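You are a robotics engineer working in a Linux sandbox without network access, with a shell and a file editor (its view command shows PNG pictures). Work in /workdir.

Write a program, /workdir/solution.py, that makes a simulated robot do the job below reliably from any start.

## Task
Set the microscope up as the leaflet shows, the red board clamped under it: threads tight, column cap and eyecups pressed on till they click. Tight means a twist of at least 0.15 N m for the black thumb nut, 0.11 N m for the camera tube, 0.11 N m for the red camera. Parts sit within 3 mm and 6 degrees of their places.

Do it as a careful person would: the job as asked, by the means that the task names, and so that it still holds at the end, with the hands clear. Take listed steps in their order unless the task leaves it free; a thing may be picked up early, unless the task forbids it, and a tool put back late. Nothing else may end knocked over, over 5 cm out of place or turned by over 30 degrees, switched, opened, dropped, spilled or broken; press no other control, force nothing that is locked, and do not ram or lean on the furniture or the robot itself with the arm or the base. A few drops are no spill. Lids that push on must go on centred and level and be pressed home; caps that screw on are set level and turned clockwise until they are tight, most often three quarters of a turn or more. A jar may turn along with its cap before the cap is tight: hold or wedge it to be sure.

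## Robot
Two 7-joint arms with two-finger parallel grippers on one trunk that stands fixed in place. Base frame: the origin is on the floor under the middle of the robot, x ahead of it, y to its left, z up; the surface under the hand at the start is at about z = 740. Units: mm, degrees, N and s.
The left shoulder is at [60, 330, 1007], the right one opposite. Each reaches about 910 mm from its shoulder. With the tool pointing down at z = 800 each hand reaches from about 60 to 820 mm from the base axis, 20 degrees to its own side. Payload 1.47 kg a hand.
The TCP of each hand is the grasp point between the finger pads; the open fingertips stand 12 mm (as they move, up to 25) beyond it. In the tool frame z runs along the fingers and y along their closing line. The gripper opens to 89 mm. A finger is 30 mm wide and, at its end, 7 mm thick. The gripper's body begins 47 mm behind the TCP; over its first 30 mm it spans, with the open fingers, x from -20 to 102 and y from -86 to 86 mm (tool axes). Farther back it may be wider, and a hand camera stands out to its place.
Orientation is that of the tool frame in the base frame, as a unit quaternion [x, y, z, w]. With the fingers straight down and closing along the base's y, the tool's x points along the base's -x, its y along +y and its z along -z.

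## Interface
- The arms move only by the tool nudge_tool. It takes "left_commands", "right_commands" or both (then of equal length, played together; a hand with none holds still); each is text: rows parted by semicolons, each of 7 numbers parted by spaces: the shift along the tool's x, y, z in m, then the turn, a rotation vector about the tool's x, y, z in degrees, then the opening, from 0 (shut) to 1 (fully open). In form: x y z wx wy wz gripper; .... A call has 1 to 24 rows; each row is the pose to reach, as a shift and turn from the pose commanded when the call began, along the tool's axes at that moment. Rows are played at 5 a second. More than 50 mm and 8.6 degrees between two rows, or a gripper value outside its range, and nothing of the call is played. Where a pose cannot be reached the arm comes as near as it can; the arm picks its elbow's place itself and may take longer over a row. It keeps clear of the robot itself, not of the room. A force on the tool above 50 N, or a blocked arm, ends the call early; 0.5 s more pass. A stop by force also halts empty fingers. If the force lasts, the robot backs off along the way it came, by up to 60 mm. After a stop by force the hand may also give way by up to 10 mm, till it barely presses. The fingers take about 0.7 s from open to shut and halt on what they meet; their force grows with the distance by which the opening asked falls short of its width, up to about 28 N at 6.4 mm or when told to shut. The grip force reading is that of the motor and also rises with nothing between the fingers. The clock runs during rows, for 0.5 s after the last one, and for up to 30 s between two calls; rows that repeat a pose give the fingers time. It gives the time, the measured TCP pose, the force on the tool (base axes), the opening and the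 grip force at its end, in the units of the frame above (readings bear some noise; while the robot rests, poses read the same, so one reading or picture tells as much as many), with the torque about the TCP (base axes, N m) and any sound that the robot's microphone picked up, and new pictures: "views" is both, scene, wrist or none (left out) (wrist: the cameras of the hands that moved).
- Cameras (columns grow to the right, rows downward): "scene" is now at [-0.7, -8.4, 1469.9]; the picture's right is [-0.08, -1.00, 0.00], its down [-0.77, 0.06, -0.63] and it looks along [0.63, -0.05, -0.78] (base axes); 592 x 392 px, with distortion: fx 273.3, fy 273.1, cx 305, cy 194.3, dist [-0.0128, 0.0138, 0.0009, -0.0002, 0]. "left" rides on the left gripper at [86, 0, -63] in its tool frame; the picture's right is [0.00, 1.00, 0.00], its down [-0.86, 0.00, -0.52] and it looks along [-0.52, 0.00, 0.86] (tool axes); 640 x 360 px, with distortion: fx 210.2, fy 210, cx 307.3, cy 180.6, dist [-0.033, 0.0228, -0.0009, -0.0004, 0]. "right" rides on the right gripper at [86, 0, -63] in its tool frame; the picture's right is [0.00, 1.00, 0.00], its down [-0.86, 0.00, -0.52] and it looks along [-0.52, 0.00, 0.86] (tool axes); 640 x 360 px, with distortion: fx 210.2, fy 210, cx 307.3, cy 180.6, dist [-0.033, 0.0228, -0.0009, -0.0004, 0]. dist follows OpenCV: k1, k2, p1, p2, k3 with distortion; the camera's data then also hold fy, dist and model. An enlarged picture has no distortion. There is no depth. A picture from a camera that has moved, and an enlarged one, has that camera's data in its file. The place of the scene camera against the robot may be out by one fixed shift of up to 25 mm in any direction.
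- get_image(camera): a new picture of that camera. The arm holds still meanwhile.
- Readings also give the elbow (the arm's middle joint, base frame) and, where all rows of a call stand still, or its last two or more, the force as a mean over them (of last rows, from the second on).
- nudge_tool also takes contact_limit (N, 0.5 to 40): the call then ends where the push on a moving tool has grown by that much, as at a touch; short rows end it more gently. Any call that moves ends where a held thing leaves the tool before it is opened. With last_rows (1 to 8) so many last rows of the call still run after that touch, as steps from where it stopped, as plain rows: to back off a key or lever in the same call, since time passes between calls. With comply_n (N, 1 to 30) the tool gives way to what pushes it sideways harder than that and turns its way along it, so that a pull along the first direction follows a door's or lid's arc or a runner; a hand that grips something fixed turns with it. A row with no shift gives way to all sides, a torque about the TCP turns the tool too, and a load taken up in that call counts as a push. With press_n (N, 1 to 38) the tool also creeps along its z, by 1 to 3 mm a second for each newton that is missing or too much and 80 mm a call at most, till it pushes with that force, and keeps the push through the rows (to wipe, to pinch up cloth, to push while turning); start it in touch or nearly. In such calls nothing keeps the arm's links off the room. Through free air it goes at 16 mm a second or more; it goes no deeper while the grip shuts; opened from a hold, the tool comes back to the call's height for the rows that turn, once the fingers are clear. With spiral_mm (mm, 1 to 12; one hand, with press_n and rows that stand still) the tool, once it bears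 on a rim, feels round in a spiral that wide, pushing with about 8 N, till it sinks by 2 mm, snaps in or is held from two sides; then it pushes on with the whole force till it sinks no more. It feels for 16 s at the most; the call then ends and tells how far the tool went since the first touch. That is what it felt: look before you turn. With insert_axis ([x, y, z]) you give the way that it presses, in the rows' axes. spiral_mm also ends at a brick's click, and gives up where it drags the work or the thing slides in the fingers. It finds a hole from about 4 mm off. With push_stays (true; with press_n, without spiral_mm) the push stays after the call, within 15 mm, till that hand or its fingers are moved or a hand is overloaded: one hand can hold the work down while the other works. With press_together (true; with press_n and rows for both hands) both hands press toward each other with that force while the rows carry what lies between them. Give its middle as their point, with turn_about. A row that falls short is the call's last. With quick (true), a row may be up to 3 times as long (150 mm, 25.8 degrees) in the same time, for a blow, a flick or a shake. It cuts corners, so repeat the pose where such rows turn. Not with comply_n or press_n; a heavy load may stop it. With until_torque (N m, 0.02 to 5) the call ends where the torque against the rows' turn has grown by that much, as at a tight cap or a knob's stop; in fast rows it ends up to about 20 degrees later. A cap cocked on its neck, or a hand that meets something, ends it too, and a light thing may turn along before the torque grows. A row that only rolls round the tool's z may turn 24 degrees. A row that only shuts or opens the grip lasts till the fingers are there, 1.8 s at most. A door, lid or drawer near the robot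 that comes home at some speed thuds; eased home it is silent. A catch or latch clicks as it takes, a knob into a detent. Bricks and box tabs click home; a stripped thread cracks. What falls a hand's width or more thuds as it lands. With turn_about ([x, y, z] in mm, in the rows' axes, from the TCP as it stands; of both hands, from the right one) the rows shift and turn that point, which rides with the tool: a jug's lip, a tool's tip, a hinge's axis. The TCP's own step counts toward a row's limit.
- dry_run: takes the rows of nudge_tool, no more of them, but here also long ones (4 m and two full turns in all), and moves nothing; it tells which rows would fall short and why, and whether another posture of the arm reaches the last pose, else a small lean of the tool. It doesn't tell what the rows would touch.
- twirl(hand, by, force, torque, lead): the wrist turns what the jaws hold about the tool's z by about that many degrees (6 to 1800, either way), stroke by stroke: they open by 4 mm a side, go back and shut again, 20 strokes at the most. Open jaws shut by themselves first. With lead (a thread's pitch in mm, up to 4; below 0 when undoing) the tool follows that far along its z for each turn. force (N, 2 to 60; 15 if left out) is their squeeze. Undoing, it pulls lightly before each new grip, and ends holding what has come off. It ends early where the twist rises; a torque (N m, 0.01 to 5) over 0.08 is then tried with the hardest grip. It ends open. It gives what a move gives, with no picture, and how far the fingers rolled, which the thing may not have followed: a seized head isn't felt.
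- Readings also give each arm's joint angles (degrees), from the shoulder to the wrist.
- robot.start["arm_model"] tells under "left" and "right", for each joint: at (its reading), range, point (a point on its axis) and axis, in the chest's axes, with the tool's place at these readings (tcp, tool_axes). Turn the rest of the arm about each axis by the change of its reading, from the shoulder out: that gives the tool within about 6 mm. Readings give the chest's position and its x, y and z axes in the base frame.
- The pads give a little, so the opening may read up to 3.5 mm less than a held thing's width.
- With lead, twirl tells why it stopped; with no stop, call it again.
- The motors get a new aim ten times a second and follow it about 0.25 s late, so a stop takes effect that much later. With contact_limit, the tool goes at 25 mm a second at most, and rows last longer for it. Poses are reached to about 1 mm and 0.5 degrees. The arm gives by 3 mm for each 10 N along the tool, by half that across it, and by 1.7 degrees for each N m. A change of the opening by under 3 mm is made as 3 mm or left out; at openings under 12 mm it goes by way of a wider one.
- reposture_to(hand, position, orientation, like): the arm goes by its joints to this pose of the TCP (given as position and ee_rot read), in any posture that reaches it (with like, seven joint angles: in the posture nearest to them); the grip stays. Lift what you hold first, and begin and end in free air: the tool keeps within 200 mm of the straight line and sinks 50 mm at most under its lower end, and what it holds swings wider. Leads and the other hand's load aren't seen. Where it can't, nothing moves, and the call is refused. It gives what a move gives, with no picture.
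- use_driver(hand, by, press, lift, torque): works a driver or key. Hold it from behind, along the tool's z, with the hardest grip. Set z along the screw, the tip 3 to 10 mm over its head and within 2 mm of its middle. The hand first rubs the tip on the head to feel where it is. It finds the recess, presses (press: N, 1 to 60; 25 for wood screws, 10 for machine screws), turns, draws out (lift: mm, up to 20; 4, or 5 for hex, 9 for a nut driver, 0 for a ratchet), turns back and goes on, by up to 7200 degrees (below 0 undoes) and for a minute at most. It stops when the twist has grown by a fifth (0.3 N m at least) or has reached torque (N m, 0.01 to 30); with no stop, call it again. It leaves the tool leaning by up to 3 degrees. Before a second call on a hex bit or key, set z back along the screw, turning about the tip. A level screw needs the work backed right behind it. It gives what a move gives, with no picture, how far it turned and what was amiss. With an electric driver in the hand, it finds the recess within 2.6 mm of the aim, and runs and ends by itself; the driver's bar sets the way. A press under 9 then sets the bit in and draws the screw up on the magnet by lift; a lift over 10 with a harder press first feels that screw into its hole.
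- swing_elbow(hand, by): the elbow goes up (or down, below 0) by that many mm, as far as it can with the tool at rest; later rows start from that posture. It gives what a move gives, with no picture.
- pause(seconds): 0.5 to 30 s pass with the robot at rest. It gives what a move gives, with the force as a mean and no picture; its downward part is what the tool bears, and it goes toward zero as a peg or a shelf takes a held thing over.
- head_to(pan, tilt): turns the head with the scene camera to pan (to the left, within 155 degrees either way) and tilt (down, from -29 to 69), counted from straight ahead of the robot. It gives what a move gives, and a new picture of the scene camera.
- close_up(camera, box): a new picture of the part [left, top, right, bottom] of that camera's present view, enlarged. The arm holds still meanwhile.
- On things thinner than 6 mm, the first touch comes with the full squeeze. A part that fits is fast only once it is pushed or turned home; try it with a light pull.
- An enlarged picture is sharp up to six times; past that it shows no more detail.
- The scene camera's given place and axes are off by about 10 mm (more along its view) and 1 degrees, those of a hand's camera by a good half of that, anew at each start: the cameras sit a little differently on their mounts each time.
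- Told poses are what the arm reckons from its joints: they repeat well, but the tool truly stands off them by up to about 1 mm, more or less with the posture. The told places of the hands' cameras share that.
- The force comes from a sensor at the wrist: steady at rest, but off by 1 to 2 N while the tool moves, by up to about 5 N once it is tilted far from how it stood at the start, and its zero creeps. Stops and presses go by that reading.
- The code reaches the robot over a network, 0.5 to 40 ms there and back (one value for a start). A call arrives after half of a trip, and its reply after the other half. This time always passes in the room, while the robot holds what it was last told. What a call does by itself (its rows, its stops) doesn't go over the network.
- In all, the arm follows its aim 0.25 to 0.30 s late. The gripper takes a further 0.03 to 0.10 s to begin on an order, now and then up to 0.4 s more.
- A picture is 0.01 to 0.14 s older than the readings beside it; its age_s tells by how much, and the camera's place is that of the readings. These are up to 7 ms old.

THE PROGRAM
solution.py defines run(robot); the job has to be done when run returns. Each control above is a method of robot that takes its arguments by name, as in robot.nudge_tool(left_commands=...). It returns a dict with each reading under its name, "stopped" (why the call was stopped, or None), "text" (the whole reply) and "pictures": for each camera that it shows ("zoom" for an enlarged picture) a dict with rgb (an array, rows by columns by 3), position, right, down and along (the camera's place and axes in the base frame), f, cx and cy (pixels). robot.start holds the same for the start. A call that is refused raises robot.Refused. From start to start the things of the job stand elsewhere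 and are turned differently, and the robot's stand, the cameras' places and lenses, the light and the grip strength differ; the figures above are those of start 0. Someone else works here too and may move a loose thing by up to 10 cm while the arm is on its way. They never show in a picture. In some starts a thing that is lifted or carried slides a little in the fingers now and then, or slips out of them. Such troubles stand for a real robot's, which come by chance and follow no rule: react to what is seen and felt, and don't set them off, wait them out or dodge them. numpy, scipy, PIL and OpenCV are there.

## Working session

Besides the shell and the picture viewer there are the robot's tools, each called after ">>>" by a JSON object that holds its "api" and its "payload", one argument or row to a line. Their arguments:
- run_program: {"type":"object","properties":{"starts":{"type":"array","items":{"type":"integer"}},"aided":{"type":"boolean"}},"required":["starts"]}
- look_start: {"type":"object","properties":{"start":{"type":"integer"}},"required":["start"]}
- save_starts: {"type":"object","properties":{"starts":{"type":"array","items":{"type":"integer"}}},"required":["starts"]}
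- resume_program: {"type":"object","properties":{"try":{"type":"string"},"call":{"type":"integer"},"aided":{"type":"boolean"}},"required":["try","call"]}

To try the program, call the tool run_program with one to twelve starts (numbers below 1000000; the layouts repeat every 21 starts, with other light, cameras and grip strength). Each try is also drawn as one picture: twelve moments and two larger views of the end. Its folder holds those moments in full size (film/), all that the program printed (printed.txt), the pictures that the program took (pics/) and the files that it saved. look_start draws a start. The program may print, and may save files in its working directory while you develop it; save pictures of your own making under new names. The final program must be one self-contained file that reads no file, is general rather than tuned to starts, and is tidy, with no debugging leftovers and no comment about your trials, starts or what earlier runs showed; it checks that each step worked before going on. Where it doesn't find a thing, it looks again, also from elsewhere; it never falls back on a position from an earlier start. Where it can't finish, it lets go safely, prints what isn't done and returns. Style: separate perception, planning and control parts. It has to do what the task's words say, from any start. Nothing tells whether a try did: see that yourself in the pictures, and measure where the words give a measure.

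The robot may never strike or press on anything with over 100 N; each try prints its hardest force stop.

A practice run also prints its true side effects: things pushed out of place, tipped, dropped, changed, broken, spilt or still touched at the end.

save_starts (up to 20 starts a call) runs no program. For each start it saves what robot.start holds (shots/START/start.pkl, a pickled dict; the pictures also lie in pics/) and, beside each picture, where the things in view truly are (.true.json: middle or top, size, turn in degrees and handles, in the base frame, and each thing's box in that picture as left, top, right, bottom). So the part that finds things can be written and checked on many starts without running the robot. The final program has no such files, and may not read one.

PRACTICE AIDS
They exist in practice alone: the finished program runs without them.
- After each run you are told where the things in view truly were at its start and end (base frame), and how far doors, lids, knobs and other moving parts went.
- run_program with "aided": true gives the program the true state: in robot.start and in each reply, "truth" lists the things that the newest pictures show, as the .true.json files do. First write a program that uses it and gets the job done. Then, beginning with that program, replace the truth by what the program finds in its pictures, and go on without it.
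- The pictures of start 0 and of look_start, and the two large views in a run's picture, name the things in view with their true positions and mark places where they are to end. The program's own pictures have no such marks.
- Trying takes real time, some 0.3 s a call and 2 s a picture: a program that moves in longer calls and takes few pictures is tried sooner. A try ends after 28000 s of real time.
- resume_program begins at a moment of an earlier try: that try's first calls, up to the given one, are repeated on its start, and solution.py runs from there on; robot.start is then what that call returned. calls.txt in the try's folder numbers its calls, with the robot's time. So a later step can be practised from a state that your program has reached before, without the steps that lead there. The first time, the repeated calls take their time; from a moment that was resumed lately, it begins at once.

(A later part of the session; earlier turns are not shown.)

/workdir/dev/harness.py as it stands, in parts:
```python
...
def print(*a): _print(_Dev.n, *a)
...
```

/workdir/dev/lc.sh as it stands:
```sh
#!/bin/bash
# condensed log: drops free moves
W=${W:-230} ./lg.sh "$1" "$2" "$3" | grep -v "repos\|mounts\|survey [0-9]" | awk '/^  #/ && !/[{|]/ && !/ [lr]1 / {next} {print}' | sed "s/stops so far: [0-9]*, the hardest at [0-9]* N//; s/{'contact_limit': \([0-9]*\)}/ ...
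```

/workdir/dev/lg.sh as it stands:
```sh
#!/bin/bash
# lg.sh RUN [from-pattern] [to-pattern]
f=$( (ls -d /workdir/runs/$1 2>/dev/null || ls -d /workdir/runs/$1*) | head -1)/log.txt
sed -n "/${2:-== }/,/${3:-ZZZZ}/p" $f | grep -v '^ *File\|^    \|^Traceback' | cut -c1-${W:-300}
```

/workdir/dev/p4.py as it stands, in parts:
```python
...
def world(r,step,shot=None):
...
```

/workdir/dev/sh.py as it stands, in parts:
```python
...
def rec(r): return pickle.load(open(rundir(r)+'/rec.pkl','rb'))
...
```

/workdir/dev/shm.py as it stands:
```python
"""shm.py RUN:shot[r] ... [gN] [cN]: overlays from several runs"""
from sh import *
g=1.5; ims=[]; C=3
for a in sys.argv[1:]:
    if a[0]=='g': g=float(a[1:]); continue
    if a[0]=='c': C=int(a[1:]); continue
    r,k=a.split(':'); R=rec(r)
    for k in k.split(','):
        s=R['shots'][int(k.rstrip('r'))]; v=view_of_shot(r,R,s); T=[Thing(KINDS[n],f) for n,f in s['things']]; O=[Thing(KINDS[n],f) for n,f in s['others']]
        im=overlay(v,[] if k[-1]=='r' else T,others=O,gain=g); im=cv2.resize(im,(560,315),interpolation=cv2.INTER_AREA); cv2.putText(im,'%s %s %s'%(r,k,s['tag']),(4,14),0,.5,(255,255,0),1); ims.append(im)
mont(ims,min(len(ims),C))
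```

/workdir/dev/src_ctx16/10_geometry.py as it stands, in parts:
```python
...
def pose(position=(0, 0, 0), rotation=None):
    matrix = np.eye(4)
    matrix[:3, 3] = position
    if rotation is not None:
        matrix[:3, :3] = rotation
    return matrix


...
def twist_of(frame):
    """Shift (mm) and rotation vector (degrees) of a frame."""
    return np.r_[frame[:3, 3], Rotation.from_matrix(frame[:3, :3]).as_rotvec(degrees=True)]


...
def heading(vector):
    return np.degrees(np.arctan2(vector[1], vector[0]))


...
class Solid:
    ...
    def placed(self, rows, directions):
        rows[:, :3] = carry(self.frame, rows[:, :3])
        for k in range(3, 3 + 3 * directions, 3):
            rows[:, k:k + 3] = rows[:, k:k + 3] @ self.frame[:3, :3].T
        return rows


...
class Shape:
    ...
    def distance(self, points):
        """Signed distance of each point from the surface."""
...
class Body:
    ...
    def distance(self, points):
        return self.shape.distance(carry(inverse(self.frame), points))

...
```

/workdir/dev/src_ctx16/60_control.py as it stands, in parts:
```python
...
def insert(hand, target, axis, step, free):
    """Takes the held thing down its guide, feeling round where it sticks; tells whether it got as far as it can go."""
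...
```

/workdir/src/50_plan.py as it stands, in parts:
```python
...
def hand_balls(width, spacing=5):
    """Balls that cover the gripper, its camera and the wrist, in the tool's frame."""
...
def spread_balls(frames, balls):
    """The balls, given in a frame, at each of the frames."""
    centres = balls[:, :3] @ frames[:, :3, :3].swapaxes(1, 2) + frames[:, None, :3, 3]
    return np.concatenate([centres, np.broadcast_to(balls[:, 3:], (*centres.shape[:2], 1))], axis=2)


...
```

```bash
cd /workdir/dev; export OMP_NUM_THREADS=1 OPENBLAS_NUM_THREADS=1; cat > /tmp/a4.py <<'E'
import sys; sys.path.insert(0,'/workdir/dev')
from p4 import *
sc,P,step=world('033_start69','right nut')
tray=[t for t in sc.things if t.kind.name=='tray'][0]; print(twist_of(tray.frame))
for z in (743,744,745,746): print(z,tray.distance([[523.2,-464.6,z],[525,-468,z]]))
for r in sorted(glob.glob('/workdir/runs/033*')):
    R=rec(r.split('/')[-1]); print(r[-7:],[(n,round(f[2][3]-740,1)) for n,f in R['states']['holder']['things'] if n in('tray','nest','rest','base')])
E
python3 /tmp/a4.py; python3 shm.py 033_start69:56,56r,131
```

```text
[ 496.24 -338.35  742.13   -0.07   -0.11    3.23]
743 [-0.66 -0.66]
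744 [-1.66 -1.66]
745 [-2.66 -2.66]
746 [-2.34 -2.34]
start69 [('base', -1.0), ('tray', 2.1), ('rest', -0.6), ('nest', -1.9)]
start74 [('base', -0.1), ('tray', -0.2), ('rest', -0.4), ('nest', 1.2)]
start75 [('base', -0.0), ('tray', 1.2), ('nest', -0.8), ('rest', -0.4)]
start76 [('base', -0.4), ('tray', 2.0), ('nest', 0.3), ('rest', -0.8)]
start77 [('base', -0.8), ('tray', -0.3), ('nest', -0.3), ('rest', -0.5)]
start78 [('base', -2.2), ('tray', -0.6), ('rest', -0.2), ('nest', 0.4)]
start79 [('base', -0.8), ('tray', 1.6), ('rest', -0.6), ('nest', -0.3)]
start80 [('base', -0.7), ('tray', 0.5), ('nest', 0.7), ('rest', -0.9)]
start81 [('base', -0.7), ('tray', -0.0), ('nest', 0.5), ('rest', -0.8)]
start82 [('base', -0.5), ('tray', 2.2), ('nest', -0.2), ('rest', -0.9)]
start84 [('base', -0.9), ('tray', 1.6), ('rest', -1.6), ('nest', 0.3)]
start85 [('base', -1.0), ('tray', 2.2), ('rest', -0.8), ('nest', 0.8)]
```

View /tmp/m.png

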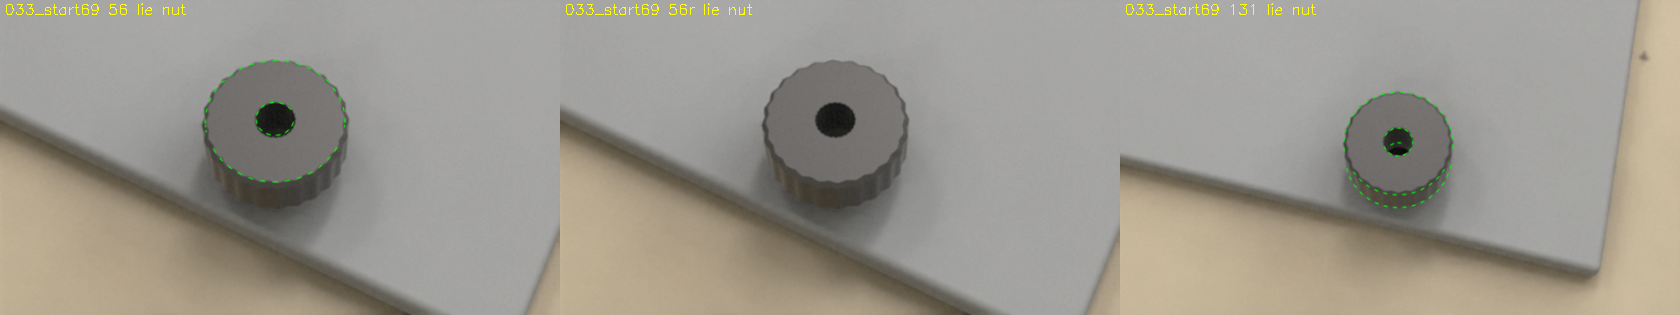

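```bash
cd /workdir/dev; t(){ echo "--- $1"; W=170 ./lc.sh $1 "== holder" | grep -B$3 -A$4 "TROUBLE $2" | head -$5; }; t 033_start75 "the fingers did not" 6 6 14; t 033_start82 "the fingers did not" 6 6 14; t 033_start84 "the fingers did not" 6 6 14; t 033_start80 "it has slid" 12 12 26; t 033_start78 "no grasp" 14 6 22
```

```text
--- 033_start75
 plan 0.7s clamp right w34 g7/0.6 (558,-260,753 l8 r186 o48)>(601,105,779 l8 r220 o41)
 refit clamp True (560.5 -262.6 757.0) tilt 0.0 d (2.2 -1.9 0.0) a0.6 q(0.93 0.92) s30
 refit clamp True (562.3 -261.6 764.0) tilt 0.0 d (1.8 0.9 7.0) a0.1 q(0.69 0.66) s31
  #81 t140 r1 p(562.5 -260.8 821.7) F(-0.2 0.0 0.0) T(0.01 -0.01 0.00) w48.3 g0  
  #82 t143 r12 p(567.1 -261.3 787.2) F(0.1 -0.5 -0.1) T(0.07 0.02 0.01) w48.3 g0 c6 
  #83 t144 r1 p(567.0 -261.3 787.3) F(-0.1 0.0 0.2) T(0.01 0.00 0.00) w0.0 g21  
 !! TROUBLE the fingers did not get hold of it
  #84 t146 r1 p(567.2 -261.3 787.8) F(0.3 -0.5 1.9) T(0.01 0.02 0.01) w9.6 g0  
  #85 t148 r5 p(560.1 -261.2 836.4) F(-0.1 -0.1 0.1) T(0.02 0.00 -0.01) w9.9 g0 c15 
 stand True base (603.1 60.5 739.1 0.1 0.1 0.1) q(0.48) s41
 plan 0.3s clamp right w34 g7/0.6 (559,-264,753 l8 r4 o48)>(603,105,779 l7 r40 o41)
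 refit clamp True (560.7 -263.9 757.0) tilt 0.0 d (1.5 0.7 0.0) a0.1 q(0.79 0.78) s52
 refit clamp True (560.5 -264.0 757.0) tilt 0.0 d (-0.2 -0.1 -0.0) a0.1 q(0.83 0.86) s53
--- 033_start82
== left nut  call 118  real 413s
 plan 3.0s nut right w24 g0/0.3 (416,-99,740 l0 r228 o38)>(602,5,783 l0 r106 o31)
 refit nut True (415.0 -100.5 746.5) tilt 0.0 d (-1.5 -1.1 0.0) a0.0 q(0.72 0.54 0.53 0.41 0.72) s50
 refit nut True (414.7 -100.2 746.5) tilt 0.0 d (-0.2 0.3 -0.0) a0.0 q(0.69 0.67) s51
  #124 t221 r12 p(414.7 -99.7 770.1) F(-0.3 0.3 -0.2) T(-0.03 -0.02 0.00) w38.1 g0 c6 
  #125 t222 r1 p(414.7 -99.7 770.1) F(0.5 -0.2 -0.3) T(0.02 0.08 0.00) w0.0 g22  
 !! TROUBLE the fingers did not get hold of it
  #126 t223 r1 p(414.7 -99.7 770.1) F(0.3 -0.2 -0.2) T(0.03 0.06 0.00) w9.9 g0  
  #127 t226 r6 p(414.4 -99.9 820.4) F(0.0 0.0 -0.2) T(0.00 0.00 -0.01) w9.9 g0 c15 
 stand True base (602.7 -38.3 739.7 0.1 0.0 0.1) q(0.57) s61
 plan 3.6s nut right w24 g7/0.9 (445,-12,740 l7 r96 o38)>(603,5,783 l8 r102 o31)
 refit nut True (445.4 -12.7 746.5) tilt 0.0 d (0.3 -0.5 -0.0) a0.0 q(0.73 0.58 0.85 0.37 0.74) s72
 refit nut True (445.2 -13.0 746.5) tilt 0.0 d (-0.2 -0.3 -0.0) a0.0 q(0.68 0.65) s73
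--- 033_start84
  #762 t1473 r1 p(471.3 -19.8 773.4) F(-0.5 -0.1 0.7) T(-0.06 -0.06 -0.06) w42.8 g0  
 plan 1.0s tube right w29 g7/0.3 (465,0,740 l8 r189 o43)>(615,-88,1010 l8 r142 o36)
 refit tube True (468.0 -3.1 760.8) tilt 0.0 d (3.0 -3.1 0.0) a0.0 q(0.59 0.55) s158
 refit tube True (466.4 -5.5 760.8) tilt 0.0 d (-1.6 -2.4 0.0) a0.0 q(0.23 0.27 0.19 0.28 0.24 0.41 0.21 0.22 0.53) s159
  #771 t1490 r12 p(464.9 -6.9 771.6) F(0.1 0.1 0.4) T(0.00 0.04 0.00) w42.8 g0 c6 
  #772 t1491 r1 p(465.1 -6.5 772.7) F(0.2 -0.1 0.2) T(0.03 0.04 0.00) w0.0 g21  
 !! TROUBLE the fingers did not get hold of it
  #773 t1492 r1 p(465.1 -6.5 772.7) F(0.1 0.0 0.3) T(0.00 0.04 0.00) w10.1 g0  
  #774 t1494 r6 p(459.0 -9.6 821.8) F(0.5 -0.1 0.0) T(0.03 0.09 0.00) w10.1 g0 c15 
 stand True base (602.4 -89.7 738.7 -0.1 0.3 -0.1) q(0.52) s169
 plan 1.2s tube right w29 g7/0.3 (442,-53,740 l8 r218 o43)>(614,-88,1010 l7 r141 o36)
 refit tube True (443.3 -53.4 760.8) tilt 0.0 d (0.6 0.1 0.0) a0.0 q(0.56 0.85 0.27 0.40 0.49) s180
 refit tube True (443.2 -53.3 760.8) tilt 0.0 d (-0.1 0.1 0.0) a0.0 q(0.55 0.53) s181
--- 033_start80
  #374 t714 l12 p(601.8 102.8 814.8) F(0.5 -0.3 -0.1) T(0.03 0.09 0.00) w38.4 g0 c6 
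  #375 t715 l1 p(601.8 102.8 815.0) F(0.4 -0.2 0.1) T(0.02 0.07 0.00) w23.0 g28  
  #376 t717 l8 p(602.1 103.6 851.2) F(0.6 -0.3 -3.5) T(0.13 0.11 -0.01) w23.0 g28 c18 
 held True (4.4 -0.0 1.1 0.0 -13.3 0.0) q(0.12 0.12 0.15 0.26 0.27 0.30 0.31 0.46 0.52) s64
 stand True base (602.0 59.7 740.0 0.0 0.1 0.2) q(0.33 0.33 0.33) s66
 placed holder (1.1 -0.3 -0.0 -0.3 -0.3 -0.6) q(0.09) s67
  #380 t723 l4 p(603.5 114.8 829.6) F(0.3 1.5 -0.6) T(-0.06 0.16 -0.03) w23.0 g27 c8 row4 TOUCH
 lower left 16.0
 insert False (1.0 6.8 15.9)
 held True (3.4 0.0 1.3 -0.0 -10.7 -0.0) q(0.14 0.13 0.13 0.40 0.25 0.32 0.24 0.55 0.57) s68
 stand True base (602.2 59.9 740.1 0.0 0.1 0.1) q(0.35 0.35 0.35) s70
 placed holder (0.4 -0.7 0.0 -0.3 0.2 -0.6) q(0.11) s71
 !! TROUBLE it has slid too far in the fingers
 held True (-0.1 0.0 -0.1 -0.0 0.4 -0.0) q(0.05 0.02 0.03 0.04 0.08 0.25 0.28 0.28 0.28) s72
  #386 t730 l5 p(605.7 117.3 833.2) F(0.7 0.9 -1.7) T(-0.08 0.09 -0.02) w23.0 g27 c8 row5 TOUCH
 lower left 18.4
  #387 t731 l1 p(605.7 116.9 833.6) F(0.5 -0.3 -0.4) T(0.02 0.09 -0.04) w38.4 g0  
 stand True base (603.6 59.5 739.9 0.1 -0.1 0.1) q(0.42) s82
 plan 5.4s nut left w24 g0/0.3 (602,103,784 l0 r22 o38)>(606,103,783 l0 r125 o31)
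 refit nut True (607.0 116.1 795.3) tilt 41.3 d (4.9 12.8 4.0) a41.3 q(0.00 0.51 0.42 0.17 0.42 0.21 0.15 0.44 0.47) s93
 plan 27.2s nut right w24 g21/1.5 (609,112,790 l24 r125 o38)>(606,103,783 l21 r123 o31)
 refit nut True (605.2 116.7 795.0) tilt 41.3 d (-1.8 0.6 -0.4) a0.6 q(0.31 0.20 0.20 0.27 0.16 0.20 0.23 0.19 0.30) s94
 refit nut True (604.7 116.1 795.1) tilt 0.0 d (-0.6 -0.6 0.1) a41.3 q(0.31 0.23 0.21 0.20 0.18 0.26 0.28 0.26 0.52) s95
 plan 2.0s nut left w24 g0/0.3 (604,116,788 l0 r123 o38)>(606,103,783 l0 r125 o31)
 refit nut True (604.5 115.9 796.0) tilt 0.0 d (-0.2 -0.2 0.9) a0.0 q(0.56 0.63) s96
--- 033_start78
 check felt (0.6 0.1 0.8 0.0 -0.4 0.2) seen (0.7 0.3 0.2 0.4 -0.4 -0.2) at (609.5 -40.0 914.1)
== head  call 590  real 1365s
 plan 1.0s head left w54 g27/2.0 (466,220,749 l43 r45 o68)>(599,-39,948 l28 r220 o61)
 refit head True (448.9 239.3 786.3) tilt 35.4 d (0.5 -1.1 0.0) a2.0 q(0.61 0.59 0.60 0.42 0.42 0.59 0.58 0.51 0.43) s110
 plan 4.2s head right w54 g7/0.3 (468,220,749 l36 r1 o68)>(648,-264,740 l7 r242 o68)
 refit head True (447.1 238.4 786.5) tilt 35.2 d (-1.8 -0.9 0.3) a3.2 q(0.37 0.34 0.34 0.35 0.34 0.35 0.34 0.37 0.41) s111
 plan 0.5s head left w54 g27/1.4 (464,217,750 l44 r44 o68)>(599,-39,948 l28 r220 o61)
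  #604 t1120 swing l1 p(399.7 310.7 892.2) F(1.3 -0.3 -0.9) T(-0.05 0.13 -0.07) w88.7 g0 {'by': 80} 
 refit head True (447.5 240.3 786.5) tilt 34.7 d (0.4 1.9 -0.1) a0.7 q(0.44 0.45 0.44 0.44 0.45 0.45 0.45 0.45 0.42) s112
 refit head True (448.1 238.5 786.1) tilt 35.4 d (0.6 -1.8 -0.3) a0.8 q(0.37 0.37 0.37 0.37 0.37 0.37 0.37 0.38 0.42) s113
 plan 0.3s head left w54 g27/2.0 (466,218,750 l44 r44 o68)>(599,-39,948 l28 r220 o61)
 refit head True (447.4 239.8 786.3) tilt 35.1 d (-0.7 1.4 0.2) a1.9 q(0.36 0.34 0.30 0.28 0.31 0.31 0.31 0.30 0.44) s114
 plan 3.1s head right w54 g7/0.3 (466,220,749 l36 r1 o68)>(648,-264,740 l7 r242 o68)
 refit head True (445.3 237.3 786.5) tilt 35.4 d (-2.1 -2.5 0.2) a3.5 q(0.41 0.32 0.40 0.32 0.32 0.32 0.31 0.32 0.35) s115
 !! TROUBLE no grasp holds up to a close look
  #616 t1141 r1 p(356.7 235.2 901.3) F(0.1 0.1 1.1) T(-0.02 0.09 0.00) w88.7 g0  
  #617 t1144 r6 p(326.9 240.8 942.1) F(0.1 0.2 1.0) T(-0.02 0.07 0.00) w88.7 g0 c15 
 stand True base (601.2 -40.2 739.8 0.0 0.2 0.1) q(0.46) s125
 plan 5.4s head right w54 g7/0.3 (468,223,750 l36 r1 o68)>(648,-264,740 l7 r242 o68)
 refit head True (448.5 239.6 786.2) tilt 35.1 d (-1.0 -2.5 -0.7) a2.3 q(0.54 0.49 0.49 0.50 0.49 0.53 0.53 0.53 0.50) s136
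 refit head True (447.2 239.6 786.2) tilt 35.2 d (-1.3 0.1 -0.0) a1.4 q(0.40 0.38 0.39 0.37 0.39 0.40 0.35 0.39 0.39) s137
```

```bash
cd /workdir/dev; W=200 ./lc.sh 033_start80 "== left nut" "== sleeve" | grep -v "^  #.* [lr]1 " | cut -c1-190 | sed -n '1,36p;60,80p'
```

```text
== left nut  call 118  real 424s
 plan 1.4s nut left w24 g0/0.3 (501,74,740 l0 r41 o38)>(603,104,784 l0 r127 o31)
 refit nut True (500.6 74.2 746.5) tilt 0.0 d (-0.5 0.1 0.0) a0.0 q(0.76 0.56 0.58 0.42 0.73) s50
 refit nut True (500.7 74.2 746.5) tilt 0.0 d (0.1 0.0 -0.0) a0.0 q(0.75 0.76) s51
  #124 t231 l12 p(501.0 74.3 771.0) F(0.0 -0.3 -0.4) T(0.05 0.01 0.00) w37.8 g0 c6 
  #126 t234 l8 p(500.6 74.2 810.1) F(-0.2 -0.2 -0.5) T(0.02 -0.03 0.00) w24.0 g27 c18 
 held True (0.2 0.0 0.2 -0.0 -0.9 0.0) q(0.08 0.08 0.08 0.05 0.05 0.28 0.30 0.31 0.33) s52
 stand True base (602.0 59.4 740.0 0.0 0.1 0.2) q(0.71) s54
 placed holder (0.0 0.1 0.1 -0.4 0.2 0.3) q(0.68) s55
  #130 t241 l4 p(602.6 104.3 831.8) F(0.1 -0.4 -0.1) T(0.06 0.02 0.00) w24.0 g28 c8 
  #131 t243 l14 p(602.7 104.8 823.9) F(-0.2 -0.3 -0.5) T(0.09 0.02 0.00) w24.0 g28 c5 row8 TOUCH
 lower left 8.8
  #133 t261 l3 p(603.1 104.7 821.3) F(-13.8 1.3 13.4) T(-0.01 0.37 0.00) w23.7 g28 {'press_n': 10, 'spiral_mm': 4} the left tool went since the first touch: [0.8, 0.2, 0.0]
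 insert True (0.0 1.1 5.8)
 screw 0.084 idle (-0.00 -0.00) calls 136-232 strokes 23 angle 84 went (3.5 3.3 -6.9) twists 0 0 0 2 1 2 2 2 -2 -2 1 2 -2 -0 0 -0 -1 0 -1 -2 3 2 -2 -1 2 -6 9 8 F (-0 -5 -1) (1 -5 0) (-0 -0 0
== right nut  call 237  real 676s
 plan 2.5s nut right w24 g7/0.9 (597,-110,740 l8 r22 o38)>(602,15,783 l7 r33 o31)
 refit nut True (597.7 -110.1 746.5) tilt 0.0 d (-0.1 0.8 -0.0) a0.0 q(0.63 0.48 0.49 0.32 0.60) s56
 refit nut True (597.8 -110.4 746.5) tilt 0.0 d (0.1 -0.3 0.0) a0.0 q(0.61 0.61) s57
  #243 t474 r12 p(602.7 -110.5 771.3) F(-0.7 0.3 0.8) T(-0.03 -0.06 0.00) w38.4 g0 c6 
  #245 t477 r8 p(603.5 -110.0 811.8) F(-0.2 0.3 0.8) T(-0.03 0.01 -0.01) w23.0 g28 c18 
 held True (-2.7 -0.0 1.2 -0.0 9.2 0.0) q(0.11 0.10 0.12 0.33 0.30 0.31 0.15 0.76 0.76) s58
 stand True base (602.0 59.4 739.0 0.1 -0.2 0.0) q(0.55) s60
 placed holder (-0.3 -0.2 0.1 -0.2 0.3 -0.1) q(0.58) s61
  #249 t482 r5 p(603.7 15.3 830.7) F(-0.6 0.5 0.8) T(-0.06 -0.02 -0.02) w23.0 g28 c8 
  #250 t484 r14 p(604.3 16.4 821.4) F(-0.2 0.7 1.2) T(-0.01 -0.04 0.00) w23.0 g28 c5 row9 TOUCH
 lower left 6.8
 insert True (0.4 0.7 6.8)
 screw 0.231 idle (0.01 0.02) calls 250-364 strokes 24 angle 49 went (0.2 -0.4 -6.9) twists 0 0 0 3 -2 0 2 3 4 2 2 -1 -0 3 2 0 0 2 -2 -2 3 -1 0 -0 -1 8 -8 7 9 12 11 8 15 20 18 20 22 18 21 20
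== left nut  call 368  real 982s
 plan 4.7s nut left w24 g0/0.3 (599,100,782 l0 r112 o38)>(602,103,782 l0 r127 o31)
 refit nut True (602.2 103.2 790.2) tilt 0.0 d (2.6 2.7 0.9) a0.4 q(0.69 0.70) s62
 refit nut True (602.1 103.3 791.4) tilt 0.0 d (-0.0 0.2 1.1) a0.0 q(0.57 0.61) s63
  #374 t714 l12 p(601.8 102.8 814.8) F(0.5 -0.3 -0.1) T(0.03 0.09 0.00) w38.4 g0 c6 
  #376 t717 l8 p(602.1 103.6 851.2) F(0.6 -0.3 -3.5) T(0.13 0.11 -0.01) w23.0 g28 c18 
 held True (4.4 -0.0 1.1 0.0 -13.3 0.0) q(0.12 0.12 0.15 0.26 0.27 0.30 0.31 0.46 0.52) s64
 held True (5.4 -0.0 0.1 0.0 -12.0 0.0) q(0.10 0.14 0.12 0.23 0.28 0.24 0.24 0.32 0.43) s98
 stand True base (601.8 59.6 740.1 0.0 0.1 0.1) q(0.33 0.32 0.33) s100
 placed holder (-1.5 0.7 -0.0 -0.9 -0.0 0.2) q(0.19) s101
  #442 t866 l5 p(601.5 111.1 828.0) F(1.2 -0.4 -2.9) T(0.13 0.08 0.05) w24.0 g28 c8 
  #443 t868 l14 p(601.6 109.5 815.4) F(1.1 -2.2 -0.4) T(-0.09 -0.01 -0.04) w24.0 g28 c5 row10 TOUCH
 lower left 4.1
 insert True (0.1 -0.9 4.1)
 screw 0.225 idle (-0.03 -0.01) calls 443-473 strokes 1 angle 72 went (-0.0 0.4 -1.0) twists 0 0 0 12 13 13 15 15 16 14 17 16 17 17 17 21 15 15 15 12 13 18 20 18 25 20 23 F (-0 -2 2) (-0 -2 
== sleeve  call 477  real 1208s
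```

```bash
cd /workdir/dev; export OMP_NUM_THREADS=1 OPENBLAS_NUM_THREADS=1; cat > /tmp/a5.py <<'E'
import sys; sys.path.insert(0,'/workdir/dev')
from sh import *
R=rec('033_start80')
for i in list(range(131,150))+list(range(170,178))+list(range(200,208))+list(range(222,234)):
    n,k,r=R['replies'][i]
    f=pose(r['left_position'],Rotation.from_quat(r['left_ee_rot']).as_matrix())
    print(i+1,np.array(r['left_position']),'yaw %4.0f'%heading(f[:3,1]),'F',np.array(r['left_wrist_force']),'w',r['left_grip_width'])
E
python3 /tmp/a5.py; grep -h " screw " ../runs/03[123]*/log.txt | sed 's/.*went (\([^)]*\)).*/\1/' | awk '{d=sqrt($1*$1+$2*$2); h[int(d)]++} END{for(k in h) print k,h[k]}' | sort -n
```

```text
132 [602.4 104.4 824.1] yaw -165 F [-0.5  0.6  0. ] w 24.0
133 [603.1 104.7 821.3] yaw -164 F [-13.8   1.3  13.4] w 23.7
134 [602.7 104.7 821.1] yaw -164 F [-4.9 -3.4  3.3] w 23.7
135 [602.7 104.8 821.2] yaw -164 F [-4.1 -2.7  2. ] w 23.7
136 [602.3 105.6 820.9] yaw -164 F [-1.8 -3.  -0.2] w 23.7
137 [602.3 105.6 820.9] yaw -164 F [-2.8 -2.1  1.7] w 23.7
138 [603.7 104.8 820.6] yaw  106 F [-0.3 -4.8 -1.3] w 23.7
139 [603.6 104.9 820.6] yaw  106 F [ 0.2 -0.1 -0.5] w 30.7
140 [604.5 108.4 819.9] yaw -164 F [ 0.2  0.1 -0.3] w 30.7
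141 [602.4 106.6 819.9] yaw -164 F [-2.7 -0.9  0.4] w 23.7
142 [604.7 105.2 819.5] yaw  106 F [ 1.2 -5.2 -0.3] w 23.7
143 [604.8 105.3 819.3] yaw  106 F [ 0.1 -0.1 -0.3] w 30.7
144 [603.9 107.5 819.6] yaw -163 F [ 0.  -0.2 -0.3] w 30.7
145 [602.5 106.  819.7] yaw -164 F [-2.5 -1.2  0.7] w 23.7
146 [604.7 104.9 819.7] yaw  106 F [ 1.1 -4.9 -0.7] w 23.7
147 [604.8 105.1 819.4] yaw  106 F [ 0.   0.2 -0.3] w 30.7
148 [603.9 106.8 819.1] yaw -164 F [ 0.4 -0.2 -0.4] w 30.7
149 [602.7 105.3 819.5] yaw -164 F [-2.5 -0.9  0.7] w 23.7
150 [604.4 104.7 819.7] yaw  106 F [ 0.  -3.8 -0.2] w 23.7
171 [603.2 105.3 817.8] yaw  106 F [ 0.1 -0.6 -0.3] w 30.7
172 [602.3 105.3 817.6] yaw -164 F [ 0.1 -0.5 -0.6] w 30.7
173 [602.1 105.2 817.5] yaw -164 F [-0.5 -0.5 -0.5] w 23.7
174 [603.5 104.7 817.3] yaw  106 F [ 0.2 -0.4 -0.3] w 23.7
175 [603.4 104.6 817.4] yaw  106 F [ 0.2 -0.5 -0.5] w 30.4
176 [602.8 106.1 817.8] yaw -164 F [ 0.1 -0.4 -0.2] w 30.4
177 [602.1 105.6 817.9] yaw -164 F [ 0.2 -0.6 -0.5] w 23.7
178 [603.  104.6 817.5] yaw  106 F [-0.3 -0.2  0. ] w 23.7
201 [602.2 104.5 815.7] yaw -164 F [-0.2 -1.5 -0.4] w 23.0
202 [602.7 104.3 815.5] yaw  106 F [ 0.  -0.8  0. ] w 23.0
203 [602.7 104.4 815.5] yaw  106 F [-0.1 -0.2 -0.4] w 31.7
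204 [602.5 105.  815.5] yaw -164 F [ 0.4  0.1 -0.6] w 31.7
205 [602.2 104.6 815.4] yaw -164 F [ 0.3  0.  -0.5] w 23.0
206 [603.  104.4 815.1] yaw  106 F [-0.2 -0.9 -0.3] w 23.0
207 [603.  104.4 815.1] yaw  106 F [-0.2 -0.3 -0.3] w 31.7
208 [601.8 104.3 815.4] yaw -164 F [-0.1 -0.6 -0.3] w 31.7
223 [602.5 104.3 814.6] yaw  106 F [ 0.2 -0.2 -0.6] w 31.7
224 [601.7 104.6 813.6] yaw -164 F [ 0.2  0.1 -0.5] w 31.7
225 [602.2 104.4 814.1] yaw -164 F [ 0.4 -1.1  0.2] w 23.0
226 [602.6 104.3 814.1] yaw  106 F [-0.3 -0.5 -0.4] w 23.0
227 [602.6 104.3 814.1] yaw  106 F [ 0.3 -0.1 -0.6] w 31.7
228 [601.8 104.3 813.4] yaw -164 F [ 0.1 -0.4 -0.4] w 31.7
229 [601.7 104.1 813.7] yaw -164 F [-0.2 -0.3  0.1] w 23.0
230 [602.3 104.  813.6] yaw  118 F [-0.5  0.2 -0.1] w 23.0
231 [601.6 103.5 813.7] yaw  115 F [ 1.1  2.6 -0.1] w 23.0
232 [601.4 103.4 813.7] yaw  112 F [ 0.4  2.6 -0.1] w 23.0
233 [601.2 103.4 813.7] yaw  123 F [1.5 2.3 0.2] w 23.0
234 [600.6 101.2 813.8] yaw  123 F [ 0.   0.1 -0.4] w 31.7
0 124
1 34
2 5
4 2
```

```bash
cd /workdir/dev; grep -n -A9 "Screwing" harness.py | cut -c1-420 | head -24; grep -n -A6 "^def level_with" ../src/10_geometry.py; for r in 033_start74 033_start76 033_start77 033_start79 033_start82 033_start85; do W=150 ./lc.sh $r "== tube" "== left lamp" | grep "screw\|placed tube\|insert" | cut -c1-110 | tail -4; done
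```

```text
105:@_wrap(Screwing, 'run')
106-def _(old, s, *a):
107-    _Dev.hush = True; s.log = []; n = _Dev.n; z = s.start.copy()
108-    r = None
109-    try: r = old(s, *a); return r
110-    finally:
111-        _Dev.hush = False; say(' screw', r and round(r, 3), 'idle', _v(np.mean(s.idles[-5:] or [[0]], axis=0), 2), 'calls %d-%d' % (n, _Dev.n), 'strokes', len(s.log), 'angle %.0f' % s.angle, 'went', _v(carry(inverse(z), s.start[:3, 3])), 'twists', ' '.join('%.0f' % (100 * t) for t in s.twists[-50:]), 'F', ' '.join(s.log[:2] + s.log[-3:]))
112:@_wrap(Screwing, 'regrip')
113-def _(old, s):
114-    s.log.append(_v(s.hand.force - s.free, 0)); return old(s)
115-@_wrap(Job, 'check')
116-def _(old, s, hand, thing, step):
117-    def rel(): seat = s.seat_of(step); return _v(twist_of(inverse(seat) @ thing.kind.nearest(thing.frame, seat)))
118-    felt = rel()
119-    try: return old(s, hand, thing, step)
120-    finally: say(' check', 'felt', felt, 'seen', rel(), 'at', _v(thing.centre))
121-@_wrap(Job, 'do')
77:def level_with(frame, model):
78-    """The frame shifted along the model's z to the model's height."""
79-    return moved(frame, model[:3, 2] * ((model - frame)[:3, 3] @ model[:3, 2]))
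80-
81-
82-def blend(first, second, share):
83-    return first @ frame_of(twist_of(inverse(first) @ second) * share)
 screw 0.184 idle (0.02 0.01) calls 756-806 strokes 11 angle 87 went (0.4 -0.3 -4.2) twists 0 0 0 0 -2 2 1 -0 
 placed tube (0.3 -0.3 -0.0 -0.5 -0.0 -0.0) q(0.85) s161
 insert True (-0.6 -0.3 1.1)
 screw 0.181 idle (-0.09 -0.03) calls 825-874 strokes 11 angle 88 went (-0.4 -0.6 -2.7) twists 0 0 0 -4 -0 2 3
 screw 0.183 idle (-0.00 0.00) calls 730-782 strokes 12 angle 3 went (0.4 0.6 -3.0) twists 0 0 0 -3 3 1 1 2 3 
 placed tube (-0.2 1.2 -0.0 0.2 0.1 -0.0) q(0.48) s162
 insert True (-0.3 0.1 2.5)
 screw 0.206 idle (0.03 -0.05) calls 801-854 strokes 12 angle 6 went (-0.3 0.2 -4.1) twists 0 0 0 0 1 2 1 -1 1
 screw 0.166 idle (-0.01 -0.02) calls 762-811 strokes 11 angle 84 went (0.8 0.1 -4.4) twists 0 0 0 2 -0 -0 -0 
 placed tube (0.1 1.3 -0.0 0.5 -0.0 -0.0) q(0.88) s163
 insert True (-0.4 0.5 0.5)
 screw 0.2 idle (0.06 -0.12) calls 828-881 strokes 12 angle 6 went (-0.3 -0.9 -2.3) twists 0 0 0 1 0 3 2 -0 2 
 screw 0.175 idle (0.01 -0.02) calls 736-786 strokes 11 angle 89 went (0.5 -0.7 -4.9) twists 0 0 0 0 1 -1 2 -1
 placed tube (1.6 0.1 -0.0 0.4 0.1 0.2) q(0.48) s161
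 insert True (0.4 0.5 2.1)
 screw 0.166 idle (-0.02 -0.03) calls 803-854 strokes 11 angle 87 went (-0.5 -0.8 -3.8) twists 0 0 0 3 1 -2 -1
 screw 0.17 idle (0.01 -0.00) calls 756-807 strokes 11 angle 86 went (-0.1 -0.1 -4.9) twists 0 0 0 -2 -0 -1 -2
 placed tube (0.4 0.1 0.0 0.3 -0.5 -0.0) q(0.31) s179
 insert True (-0.5 -0.7 2.8)
 screw 0.169 idle (0.00 0.01) calls 827-885 strokes 11 angle 86 went (-0.3 -1.0 -4.4) twists 0 0 0 0 2 -2 3 -0
 screw 0.177 idle (0.03 -0.01) calls 759-808 strokes 11 angle 87 went (-0.3 -1.2 -6.0) twists 0 0 0 2 1 -1 -3 
 placed tube (-0.2 0.2 -0.0 0.1 0.1 -0.0) q(0.54) s186
 insert True (-0.5 -1.0 0.8)
 screw 0.213 idle (0.03 0.00) calls 826-879 strokes 12 angle 6 went (0.3 -0.6 -2.4) twists 0 0 0 -1 2 1 2 -3 -
```

```bash
cd /workdir/dev; W=170 ./lc.sh 033_start78 "== left lamp" "== right lamp" | grep -v "^  #.* [lr]1 " | head -60
```

```text
== left lamp  call 935  real 2311s
 plan 0.9s lamp left w24 g7/1.0 (434,75,740 l7 r37 o38)>(602,58,757 l7 r292 o31)
 refit lamp True (448.8 74.9 786.2) tilt 0.0 d (1.7 -0.1 0.0) a0.0 q(0.85 0.79) s193
 refit lamp True (448.1 73.5 786.2) tilt 0.0 d (-0.7 -1.4 0.0) a0.3 q(0.34 0.34 0.24 0.22 0.28 0.33 0.23 0.30 0.76) s194
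  #941 t1804 l12 p(433.4 73.9 790.2) F(1.2 0.5 -0.7) T(-0.07 0.17 -0.01) w38.1 g0 c6 
  #943 t1807 l8 p(432.5 74.1 829.8) F(1.3 0.8 -1.7) T(-0.10 0.16 -0.01) w23.9 g28 c18 
 held True (0.3 -0.2 0.7 -0.1 2.7 -0.0) q(0.67) s195
 stand True base (602.3 -39.2 739.4 0.1 -0.1 -0.2) q(0.48) s197
  #948 t1819 l4 p(602.5 58.0 831.8) F(1.1 0.5 -1.4) T(-0.07 0.14 -0.01) w23.9 g28 c8 
  #949 t1821 l21 p(603.2 59.8 827.7) F(1.1 0.9 -0.8) T(-0.05 0.15 -0.01) w23.9 g28 c5 row6 TOUCH
 lower left 17.3
  #951 t1827 l3 p(601.6 59.8 814.9) F(1.2 1.4 -0.5) T(-0.10 0.14 0.03) w23.9 g28 {'press_n': 10, 'spiral_mm': 4} the left tool went since the first touch: [-1.4, 0.
  #953 t1845 l3 p(601.3 60.2 815.0) F(5.0 0.2 2.2) T(-0.11 0.02 0.06) w23.9 g28 {'press_n': 10, 'spiral_mm': 4} the left tool went since the first touch: [-0.5, 0.3
 insert False (-1.3 1.6 4.6)
 held True (-0.4 -0.0 0.4 -0.1 0.9 0.1) q(0.68) s198
 stand True base (602.1 -39.5 739.0 0.2 -0.2 -0.1) q(0.48) s200
  #959 t1851 l4 p(602.1 58.5 830.6) F(0.5 0.4 -1.4) T(-0.08 0.07 0.01) w23.9 g28 c8 
  #960 t1853 l21 p(602.5 59.7 827.9) F(1.3 1.2 -0.9) T(-0.04 0.12 0.00) w23.9 g28 c5 row6 TOUCH
 lower left 17.4
  #962 t1857 l3 p(602.4 59.9 814.7) F(1.0 0.5 -1.2) T(-0.07 0.09 0.00) w23.9 g28 {'press_n': 10, 'spiral_mm': 4} the left tool went since the first touch: [-0.7, 0.
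  #964 t1865 l3 p(600.5 60.7 815.0) F(1.3 0.3 -0.7) T(-0.05 0.14 0.00) w23.9 g28 {'press_n': 10, 'spiral_mm': 4} the left tool went since the first touch: [-2.1, 0.
 insert False (-1.7 1.9 4.5)
 held True (-0.2 0.2 -0.1 0.3 0.3 -0.2) q(0.74) s201
 stand True base (602.1 -39.4 739.2 0.2 -0.2 -0.1) q(0.50) s203
  #968 t1869 l5 p(602.2 58.8 831.1) F(1.2 0.2 -1.6) T(-0.04 0.17 -0.03) w23.9 g28 c8 
  #969 t1870 l21 p(602.3 59.9 828.0) F(1.1 1.8 -0.8) T(0.01 0.15 0.00) w23.9 g28 c5 row6 TOUCH
 lower left 17.5
  #971 t1874 l3 p(602.0 61.6 814.8) F(1.1 0.3 -0.3) T(-0.03 0.12 -0.01) w23.9 g28 {'press_n': 10, 'spiral_mm': 4} the left tool went since the first touch: [-1.0, 1
  #973 t1882 l3 p(600.4 62.0 814.7) F(1.6 0.7 -0.8) T(-0.04 0.18 -0.02) w23.9 g28 {'press_n': 10, 'spiral_mm': 4} the left tool went since the first touch: [-2.1, 0
 insert False (-1.6 3.0 4.2)
 !! TROUBLE it does not go in
 held True (-1.8 0.1 9.1 -0.2 2.3 0.1) q(0.30 0.22 0.17 0.36 0.48 0.42 0.80 0.88 0.88) s204
  #978 t1897 l4 p(429.0 73.8 812.0) F(1.1 0.7 -1.8) T(-0.08 0.13 -0.01) w23.9 g28 c8 
  #979 t1900 l16 p(428.4 73.6 799.8) F(1.1 0.3 -0.4) T(-0.04 0.13 0.00) w23.9 g28 c5 row13 TOUCH
 lower left 0.4
 stand True base (601.2 -39.7 741.0 0.1 0.1 0.0) q(0.43) s216
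 plan 1.1s lamp left w24 g7/1.0 (435,73,740 l7 r36 o38)>(601,56,761 l7 r293 o31)
 refit lamp True (448.8 74.1 786.2) tilt 0.0 d (0.8 0.6 -0.0) a0.1 q(0.87 0.79) s229
 refit lamp True (448.4 71.7 786.2) tilt 0.0 d (-0.4 -2.4 0.0) a0.4 q(0.48 0.41 0.49 0.18 0.15 0.26 0.19 0.14 0.69) s230
  #1017 t1952 l12 p(433.1 71.7 789.9) F(1.1 0.5 -0.8) T(-0.05 0.15 0.00) w37.5 g0 c6 
  #1019 t1956 l9 p(432.6 71.9 830.0) F(1.0 0.8 -1.8) T(-0.11 0.13 -0.01) w23.9 g29 c18 
 held True (-0.8 -0.3 -1.4 -0.4 2.9 0.2) q(0.71) s231
 stand True base (602.0 -39.0 739.6 0.1 -0.2 -0.2) q(0.45) s233
  #1024 t1969 l5 p(602.2 60.7 829.7) F(0.7 0.0 -1.6) T(0.00 0.09 -0.02) w23.9 g28 c8 
  #1025 t1973 l21 p(602.3 59.7 810.5) F(0.9 0.4 -0.3) T(-0.05 0.16 -0.01) w23.9 g28 c5 row20 TOUCH
 lower left 2.2
 insert True (-0.1 0.0 2.2)
 stand True base (602.1 -39.0 738.9 0.2 -0.3 -0.1) q(0.56) s235
 placed lamp (-0.4 -0.3 1.1 -0.5 0.8 -0.1) q(0.57 0.62 0.64 0.62 0.64) s236
 check felt (0.1 -0.0 2.2 0.1 -0.2 -0.1) seen (-0.3 -0.3 1.1 -0.5 0.6 -0.2) at (601.9 43.7 806.3)
== right lamp  call 1032  real 2613s
```

```bash
cd /workdir/dev; W=170 ./lc.sh 033_start69 "== left lamp" "== right lamp" | grep -v "^  #.* [lr]1 \|stand True" | tail -n +9 | head -48; grep -h "insert" ../runs/03[123]*/log.txt | grep -c False
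```

```text
 plan 1.0s lamp left w24 g7/1.0 (458,396,740 l8 r23 o38)>(602,57,759 l8 r293 o31)
 refit lamp True (469.9 404.1 786.2) tilt 0.0 d (0.3 0.7 0.0) a1.9 q(0.81 0.78) s265
 refit lamp True (470.6 403.3 786.2) tilt 0.0 d (0.7 -0.7 0.0) a0.0 q(0.58 0.78) s266
  #1048 t2067 l12 p(456.4 395.4 790.2) F(-0.3 0.0 -0.4) T(0.00 -0.06 -0.02) w38.9 g0 c6 
  #1050 t2070 l8 p(456.7 396.0 830.5) F(-0.4 0.2 -1.5) T(-0.03 -0.08 -0.03) w24.1 g28 c18 
 held True (1.7 -0.0 0.7 -0.0 2.7 0.0) q(0.65) s267
  #1055 t2084 l4 p(601.6 59.0 831.6) F(-0.5 -0.2 -1.3) T(0.03 -0.08 -0.01) w24.1 g28 c8 
  #1056 t2086 l21 p(602.0 59.7 827.4) F(-0.2 1.6 -1.0) T(-0.03 -0.04 -0.01) w24.1 g28 c5 row7 TOUCH
 lower left 17.0
  #1058 t2090 l3 p(602.0 60.1 814.4) F(-0.5 0.7 -0.3) T(0.07 -0.06 0.00) w24.1 g28 {'press_n': 10, 'spiral_mm': 4} the left tool went since the first touch: [-0.5, 
  #1060 t2108 l3 p(602.4 62.5 814.6) F(-5.5 -8.7 9.2) T(-0.29 0.09 -0.02) w24.1 g28 {'press_n': 10, 'spiral_mm': 4} the left tool went since the first touch: [-0.1,
 insert False (0.3 3.0 4.2)
 held True (-0.9 0.0 0.3 -0.0 1.3 0.0) q(0.70) s270
  #1067 t2115 l5 p(602.4 60.1 831.8) F(-0.2 0.0 -1.0) T(0.01 -0.05 -0.01) w24.1 g28 c8 
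  #1068 t2117 l21 p(602.4 60.9 826.4) F(-1.1 0.9 -0.7) T(0.08 -0.04 0.01) w24.1 g28 c5 row7 TOUCH
 lower left 15.9
  #1070 t2121 l3 p(602.5 60.2 814.3) F(-0.3 1.1 -0.2) T(0.00 -0.06 0.00) w24.1 g27 {'press_n': 10, 'spiral_mm': 4} the left tool went since the first touch: [-0.4, 
  #1072 t2129 l3 p(600.5 61.2 814.3) F(-0.1 0.3 0.3) T(0.03 0.00 -0.01) w24.1 g28 {'press_n': 10, 'spiral_mm': 4} the left tool went since the first touch: [-2.3, 0
 insert False (-1.8 1.1 3.8)
 held True (-0.3 0.3 -0.1 0.5 0.7 -0.3) q(0.70) s273
  #1076 t2133 l5 p(602.4 59.9 831.1) F(-0.5 -0.7 -1.1) T(0.10 -0.08 -0.01) w24.1 g28 c8 
  #1077 t2137 l21 p(602.1 61.3 814.1) F(0.1 1.2 0.0) T(0.12 -0.05 0.00) w24.1 g28 c5 row16 TOUCH
 lower left 3.7
  #1079 t2146 l3 p(600.2 61.6 814.2) F(0.1 0.9 -0.8) T(0.06 -0.07 -0.01) w24.1 g28 {'press_n': 10, 'spiral_mm': 4} the left tool went since the first touch: [-2.1, 
 insert False (-1.9 1.3 3.8)
 !! TROUBLE it does not go in
 held True (-1.9 -0.2 8.7 -0.4 3.0 0.4) q(0.22 0.16 0.11 0.46 0.46 0.46 0.34 0.83 0.84) s276
  #1084 t2160 l4 p(452.8 393.6 811.9) F(-0.3 0.2 -2.0) T(-0.02 -0.07 -0.03) w24.1 g28 c8 
  #1085 t2163 l16 p(453.2 393.4 800.1) F(-0.1 0.3 -0.5) T(-0.02 -0.06 -0.03) w24.1 g28 c5 row12 TOUCH
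 lower left 1.1
 plan 0.9s lamp left w24 g7/1.0 (459,397,740 l7 r21 o38)>(601,57,759 l8 r293 o31)
 refit lamp True (470.7 404.0 786.2) tilt 0.0 d (0.1 0.7 -0.0) a0.2 q(0.82 0.80) s301
 refit lamp True (471.2 404.1 786.2) tilt 0.0 d (0.5 0.1 0.0) a0.1 q(0.83 0.78) s302
  #1123 t2212 l12 p(457.7 396.3 790.1) F(-0.1 0.3 -0.6) T(-0.03 -0.05 -0.03) w38.0 g0 c6 
  #1125 t2215 l8 p(457.5 396.5 830.6) F(-0.2 0.2 -1.6) T(-0.01 -0.06 -0.04) w24.1 g28 c18 
 held True (1.7 -0.0 0.9 -0.1 0.4 -0.0) q(0.71) s303
  #1130 t2228 l4 p(601.8 59.5 831.2) F(-0.1 0.1 -1.2) T(0.00 -0.03 -0.01) w24.1 g28 c8 
  #1131 t2233 l21 p(601.8 58.3 812.8) F(0.0 -0.2 0.1) T(-0.01 -0.03 -0.01) w24.1 g28 c5 row20 TOUCH
 lower left 2.4
 insert True (-0.5 -0.0 2.4)
 placed lamp (-0.6 0.3 1.2 0.0 0.6 0.2) q(0.67 0.69 0.69 0.69 0.69) s308
 check felt (0.0 -0.5 2.4 0.0 0.0 -0.0) seen (-0.6 -0.1 1.2 0.1 0.7 0.1) at (602.0 44.1 806.1)
== right lamp  call 1138  real 2895s
38
```

```bash
cd /workdir/dev; export OMP_NUM_THREADS=1 OPENBLAS_NUM_THREADS=1; cat > /tmp/a6.py <<'E'
import sys; sys.path.insert(0,'/workdir/dev')
from p4 import *
for run,calls in (('033_start78',(948,949,951,953,972,975,976,1025)),('033_start69',(1077,1131))):
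    R=rec(run); sc,P,step=world(run,'left lamp'); limb=P.limbs[0]
    for c in calls:
        n,k,r=R['replies'][c-1]
        if 'left_position' not in r: continue
        f=pose(r['left_position'],Rotation.from_quat(r['left_ee_rot']).as_matrix()); H=hand_balls(24); B=spread_balls(f[None],H)[0]; o=[]
        for name,t in sc.placed.items():
            d=t.distance(B[:,:3])-B[:,3]; j=d.argmin()
            if d[j]<14: o.append('%s %.1f %s'%(name,d[j],H[j].round()))
        print(c,n,f[:3,3],'x',f[:3,0],'z',f[:3,2],r['left_joint angles'][-1],r['left_wrist_force'],r['left_ft_torque'],o)
E
python3 /tmp/a6.py; grep -h -A12 "plan.*lamp.*>(60" ../runs/03[123]*/log.txt | grep "plan.*lamp\|lower left" | sed 's/.*lamp \([a-z]*\) w24 \(g[0-9]*\).*>\(.*\)/\1 \2 \3/' | tr '\n' ' ' | sed 's/\(left\|right\) g/\n&/g' | awk '{print $1,$2,$4,$5,$NF}' | sort | awk '{k=$1" "$2" "substr($4,1,length($4)-1); a[k]=a[k]" "$5} END{for(k in a) print k":"a[k]}' | sort; python3 shm.py 033_start78:195,198,204,236
```

```text
948 nudge_tool [602.5  58.  831.8] x [ 0.01  0.98 -0.19] z [-0.   -0.19 -0.98] 117.3 [1.1, 0.5, -1.4] [-0.07, 0.14, -0.01] []
949 nudge_tool [603.2  59.8 827.7] x [ 0.    0.98 -0.18] z [ 0.   -0.18 -0.98] 117.4 [1.1, 0.9, -0.8] [-0.05, 0.15, -0.01] []
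951 nudge_tool [601.6  59.8 814.9] x [-0.    0.98 -0.17] z [ 0.   -0.17 -0.98] 117.9 [1.2, 1.4, -0.5] [-0.1, 0.14, 0.03] []
953 nudge_tool [601.3  60.2 815. ] x [ 0.01  0.98 -0.18] z [ 0.01 -0.18 -0.98] 116.2 [5.0, 0.2, 2.2] [-0.11, 0.02, 0.06] []
972 nudge_tool [602.3  61.5 814.8] x [ 0.    0.98 -0.21] z [ 0.01 -0.21 -0.98] 113.0 [0.8, 0.3, -0.4] [-0.04, 0.16, -0.01] []
975 nudge_tool [484.5 109.1 866.2] x [ 0.74 -0.66  0.14] z [ 0.09 -0.11 -0.99] -16.1 [1.3, 0.4, -1.7] [-0.07, 0.17, -0.01] []
976 nudge_tool [431.8  73.5 830.4] x [-0.99  0.   -0.14] z [ 0.14 -0.   -0.99] -128.6 [1.2, 0.6, -1.6] [-0.06, 0.17, 0.0] []
1025 nudge_tool [602.3  59.7 810.5] x [ 0.    0.98 -0.19] z [-0.   -0.19 -0.98] 114.4 [0.9, 0.4, -0.3] [-0.05, 0.16, -0.01] ['base 10.8 [ 10. -14.  25.   0.]']
1077 nudge_tool [602.1  61.3 814.1] x [ 0.01  0.98 -0.21] z [ 0.01 -0.21 -0.98] 79.0 [0.1, 1.2, 0.0] [0.12, -0.05, 0.0] ['base 13.2 [ 10. -14.  25.   0.]']
1131 nudge_tool [601.8  58.3 812.8] x [ 0.    0.99 -0.15] z [ 0.   -0.15 -0.99] 85.2 [0.0, -0.2, 0.1] [-0.01, -0.03, -0.01] ['base 12.3 [ 10. -14.  25.   0.]', 'arm 12.7 [-42.   0. -96.  20.]']
left g15 r27: o31)
left g15 r28: o31)
left g15 r29: o31) o41)
left g27 r22: o31)
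left g7 r28: o31) o31) o31) o31) o31) o31) o31) o31) o31) o31) o31) o31)
left g7 r29: o41) o31) o31) o31) o31) o31) o31) o31) o31) o31) o31) o31) o31) o31)
plan 0.9s w3: o23)
right g15 r28: o41)
right g27 r2: o23) o31) o41) o41) o41) o41)
right g27 r3: o41) o31)
right g34 r10: o41) o41)
right g34 r9: o41) o41)
right g42 r4: o31) o31) o31)
right g7 r27: o41) o41)
right g7 r28: o41) o41) o41) o41) o23)
right g7 r29: o41) o23) o23) o41) o41) o41) o41) o41) o41) o41)
```

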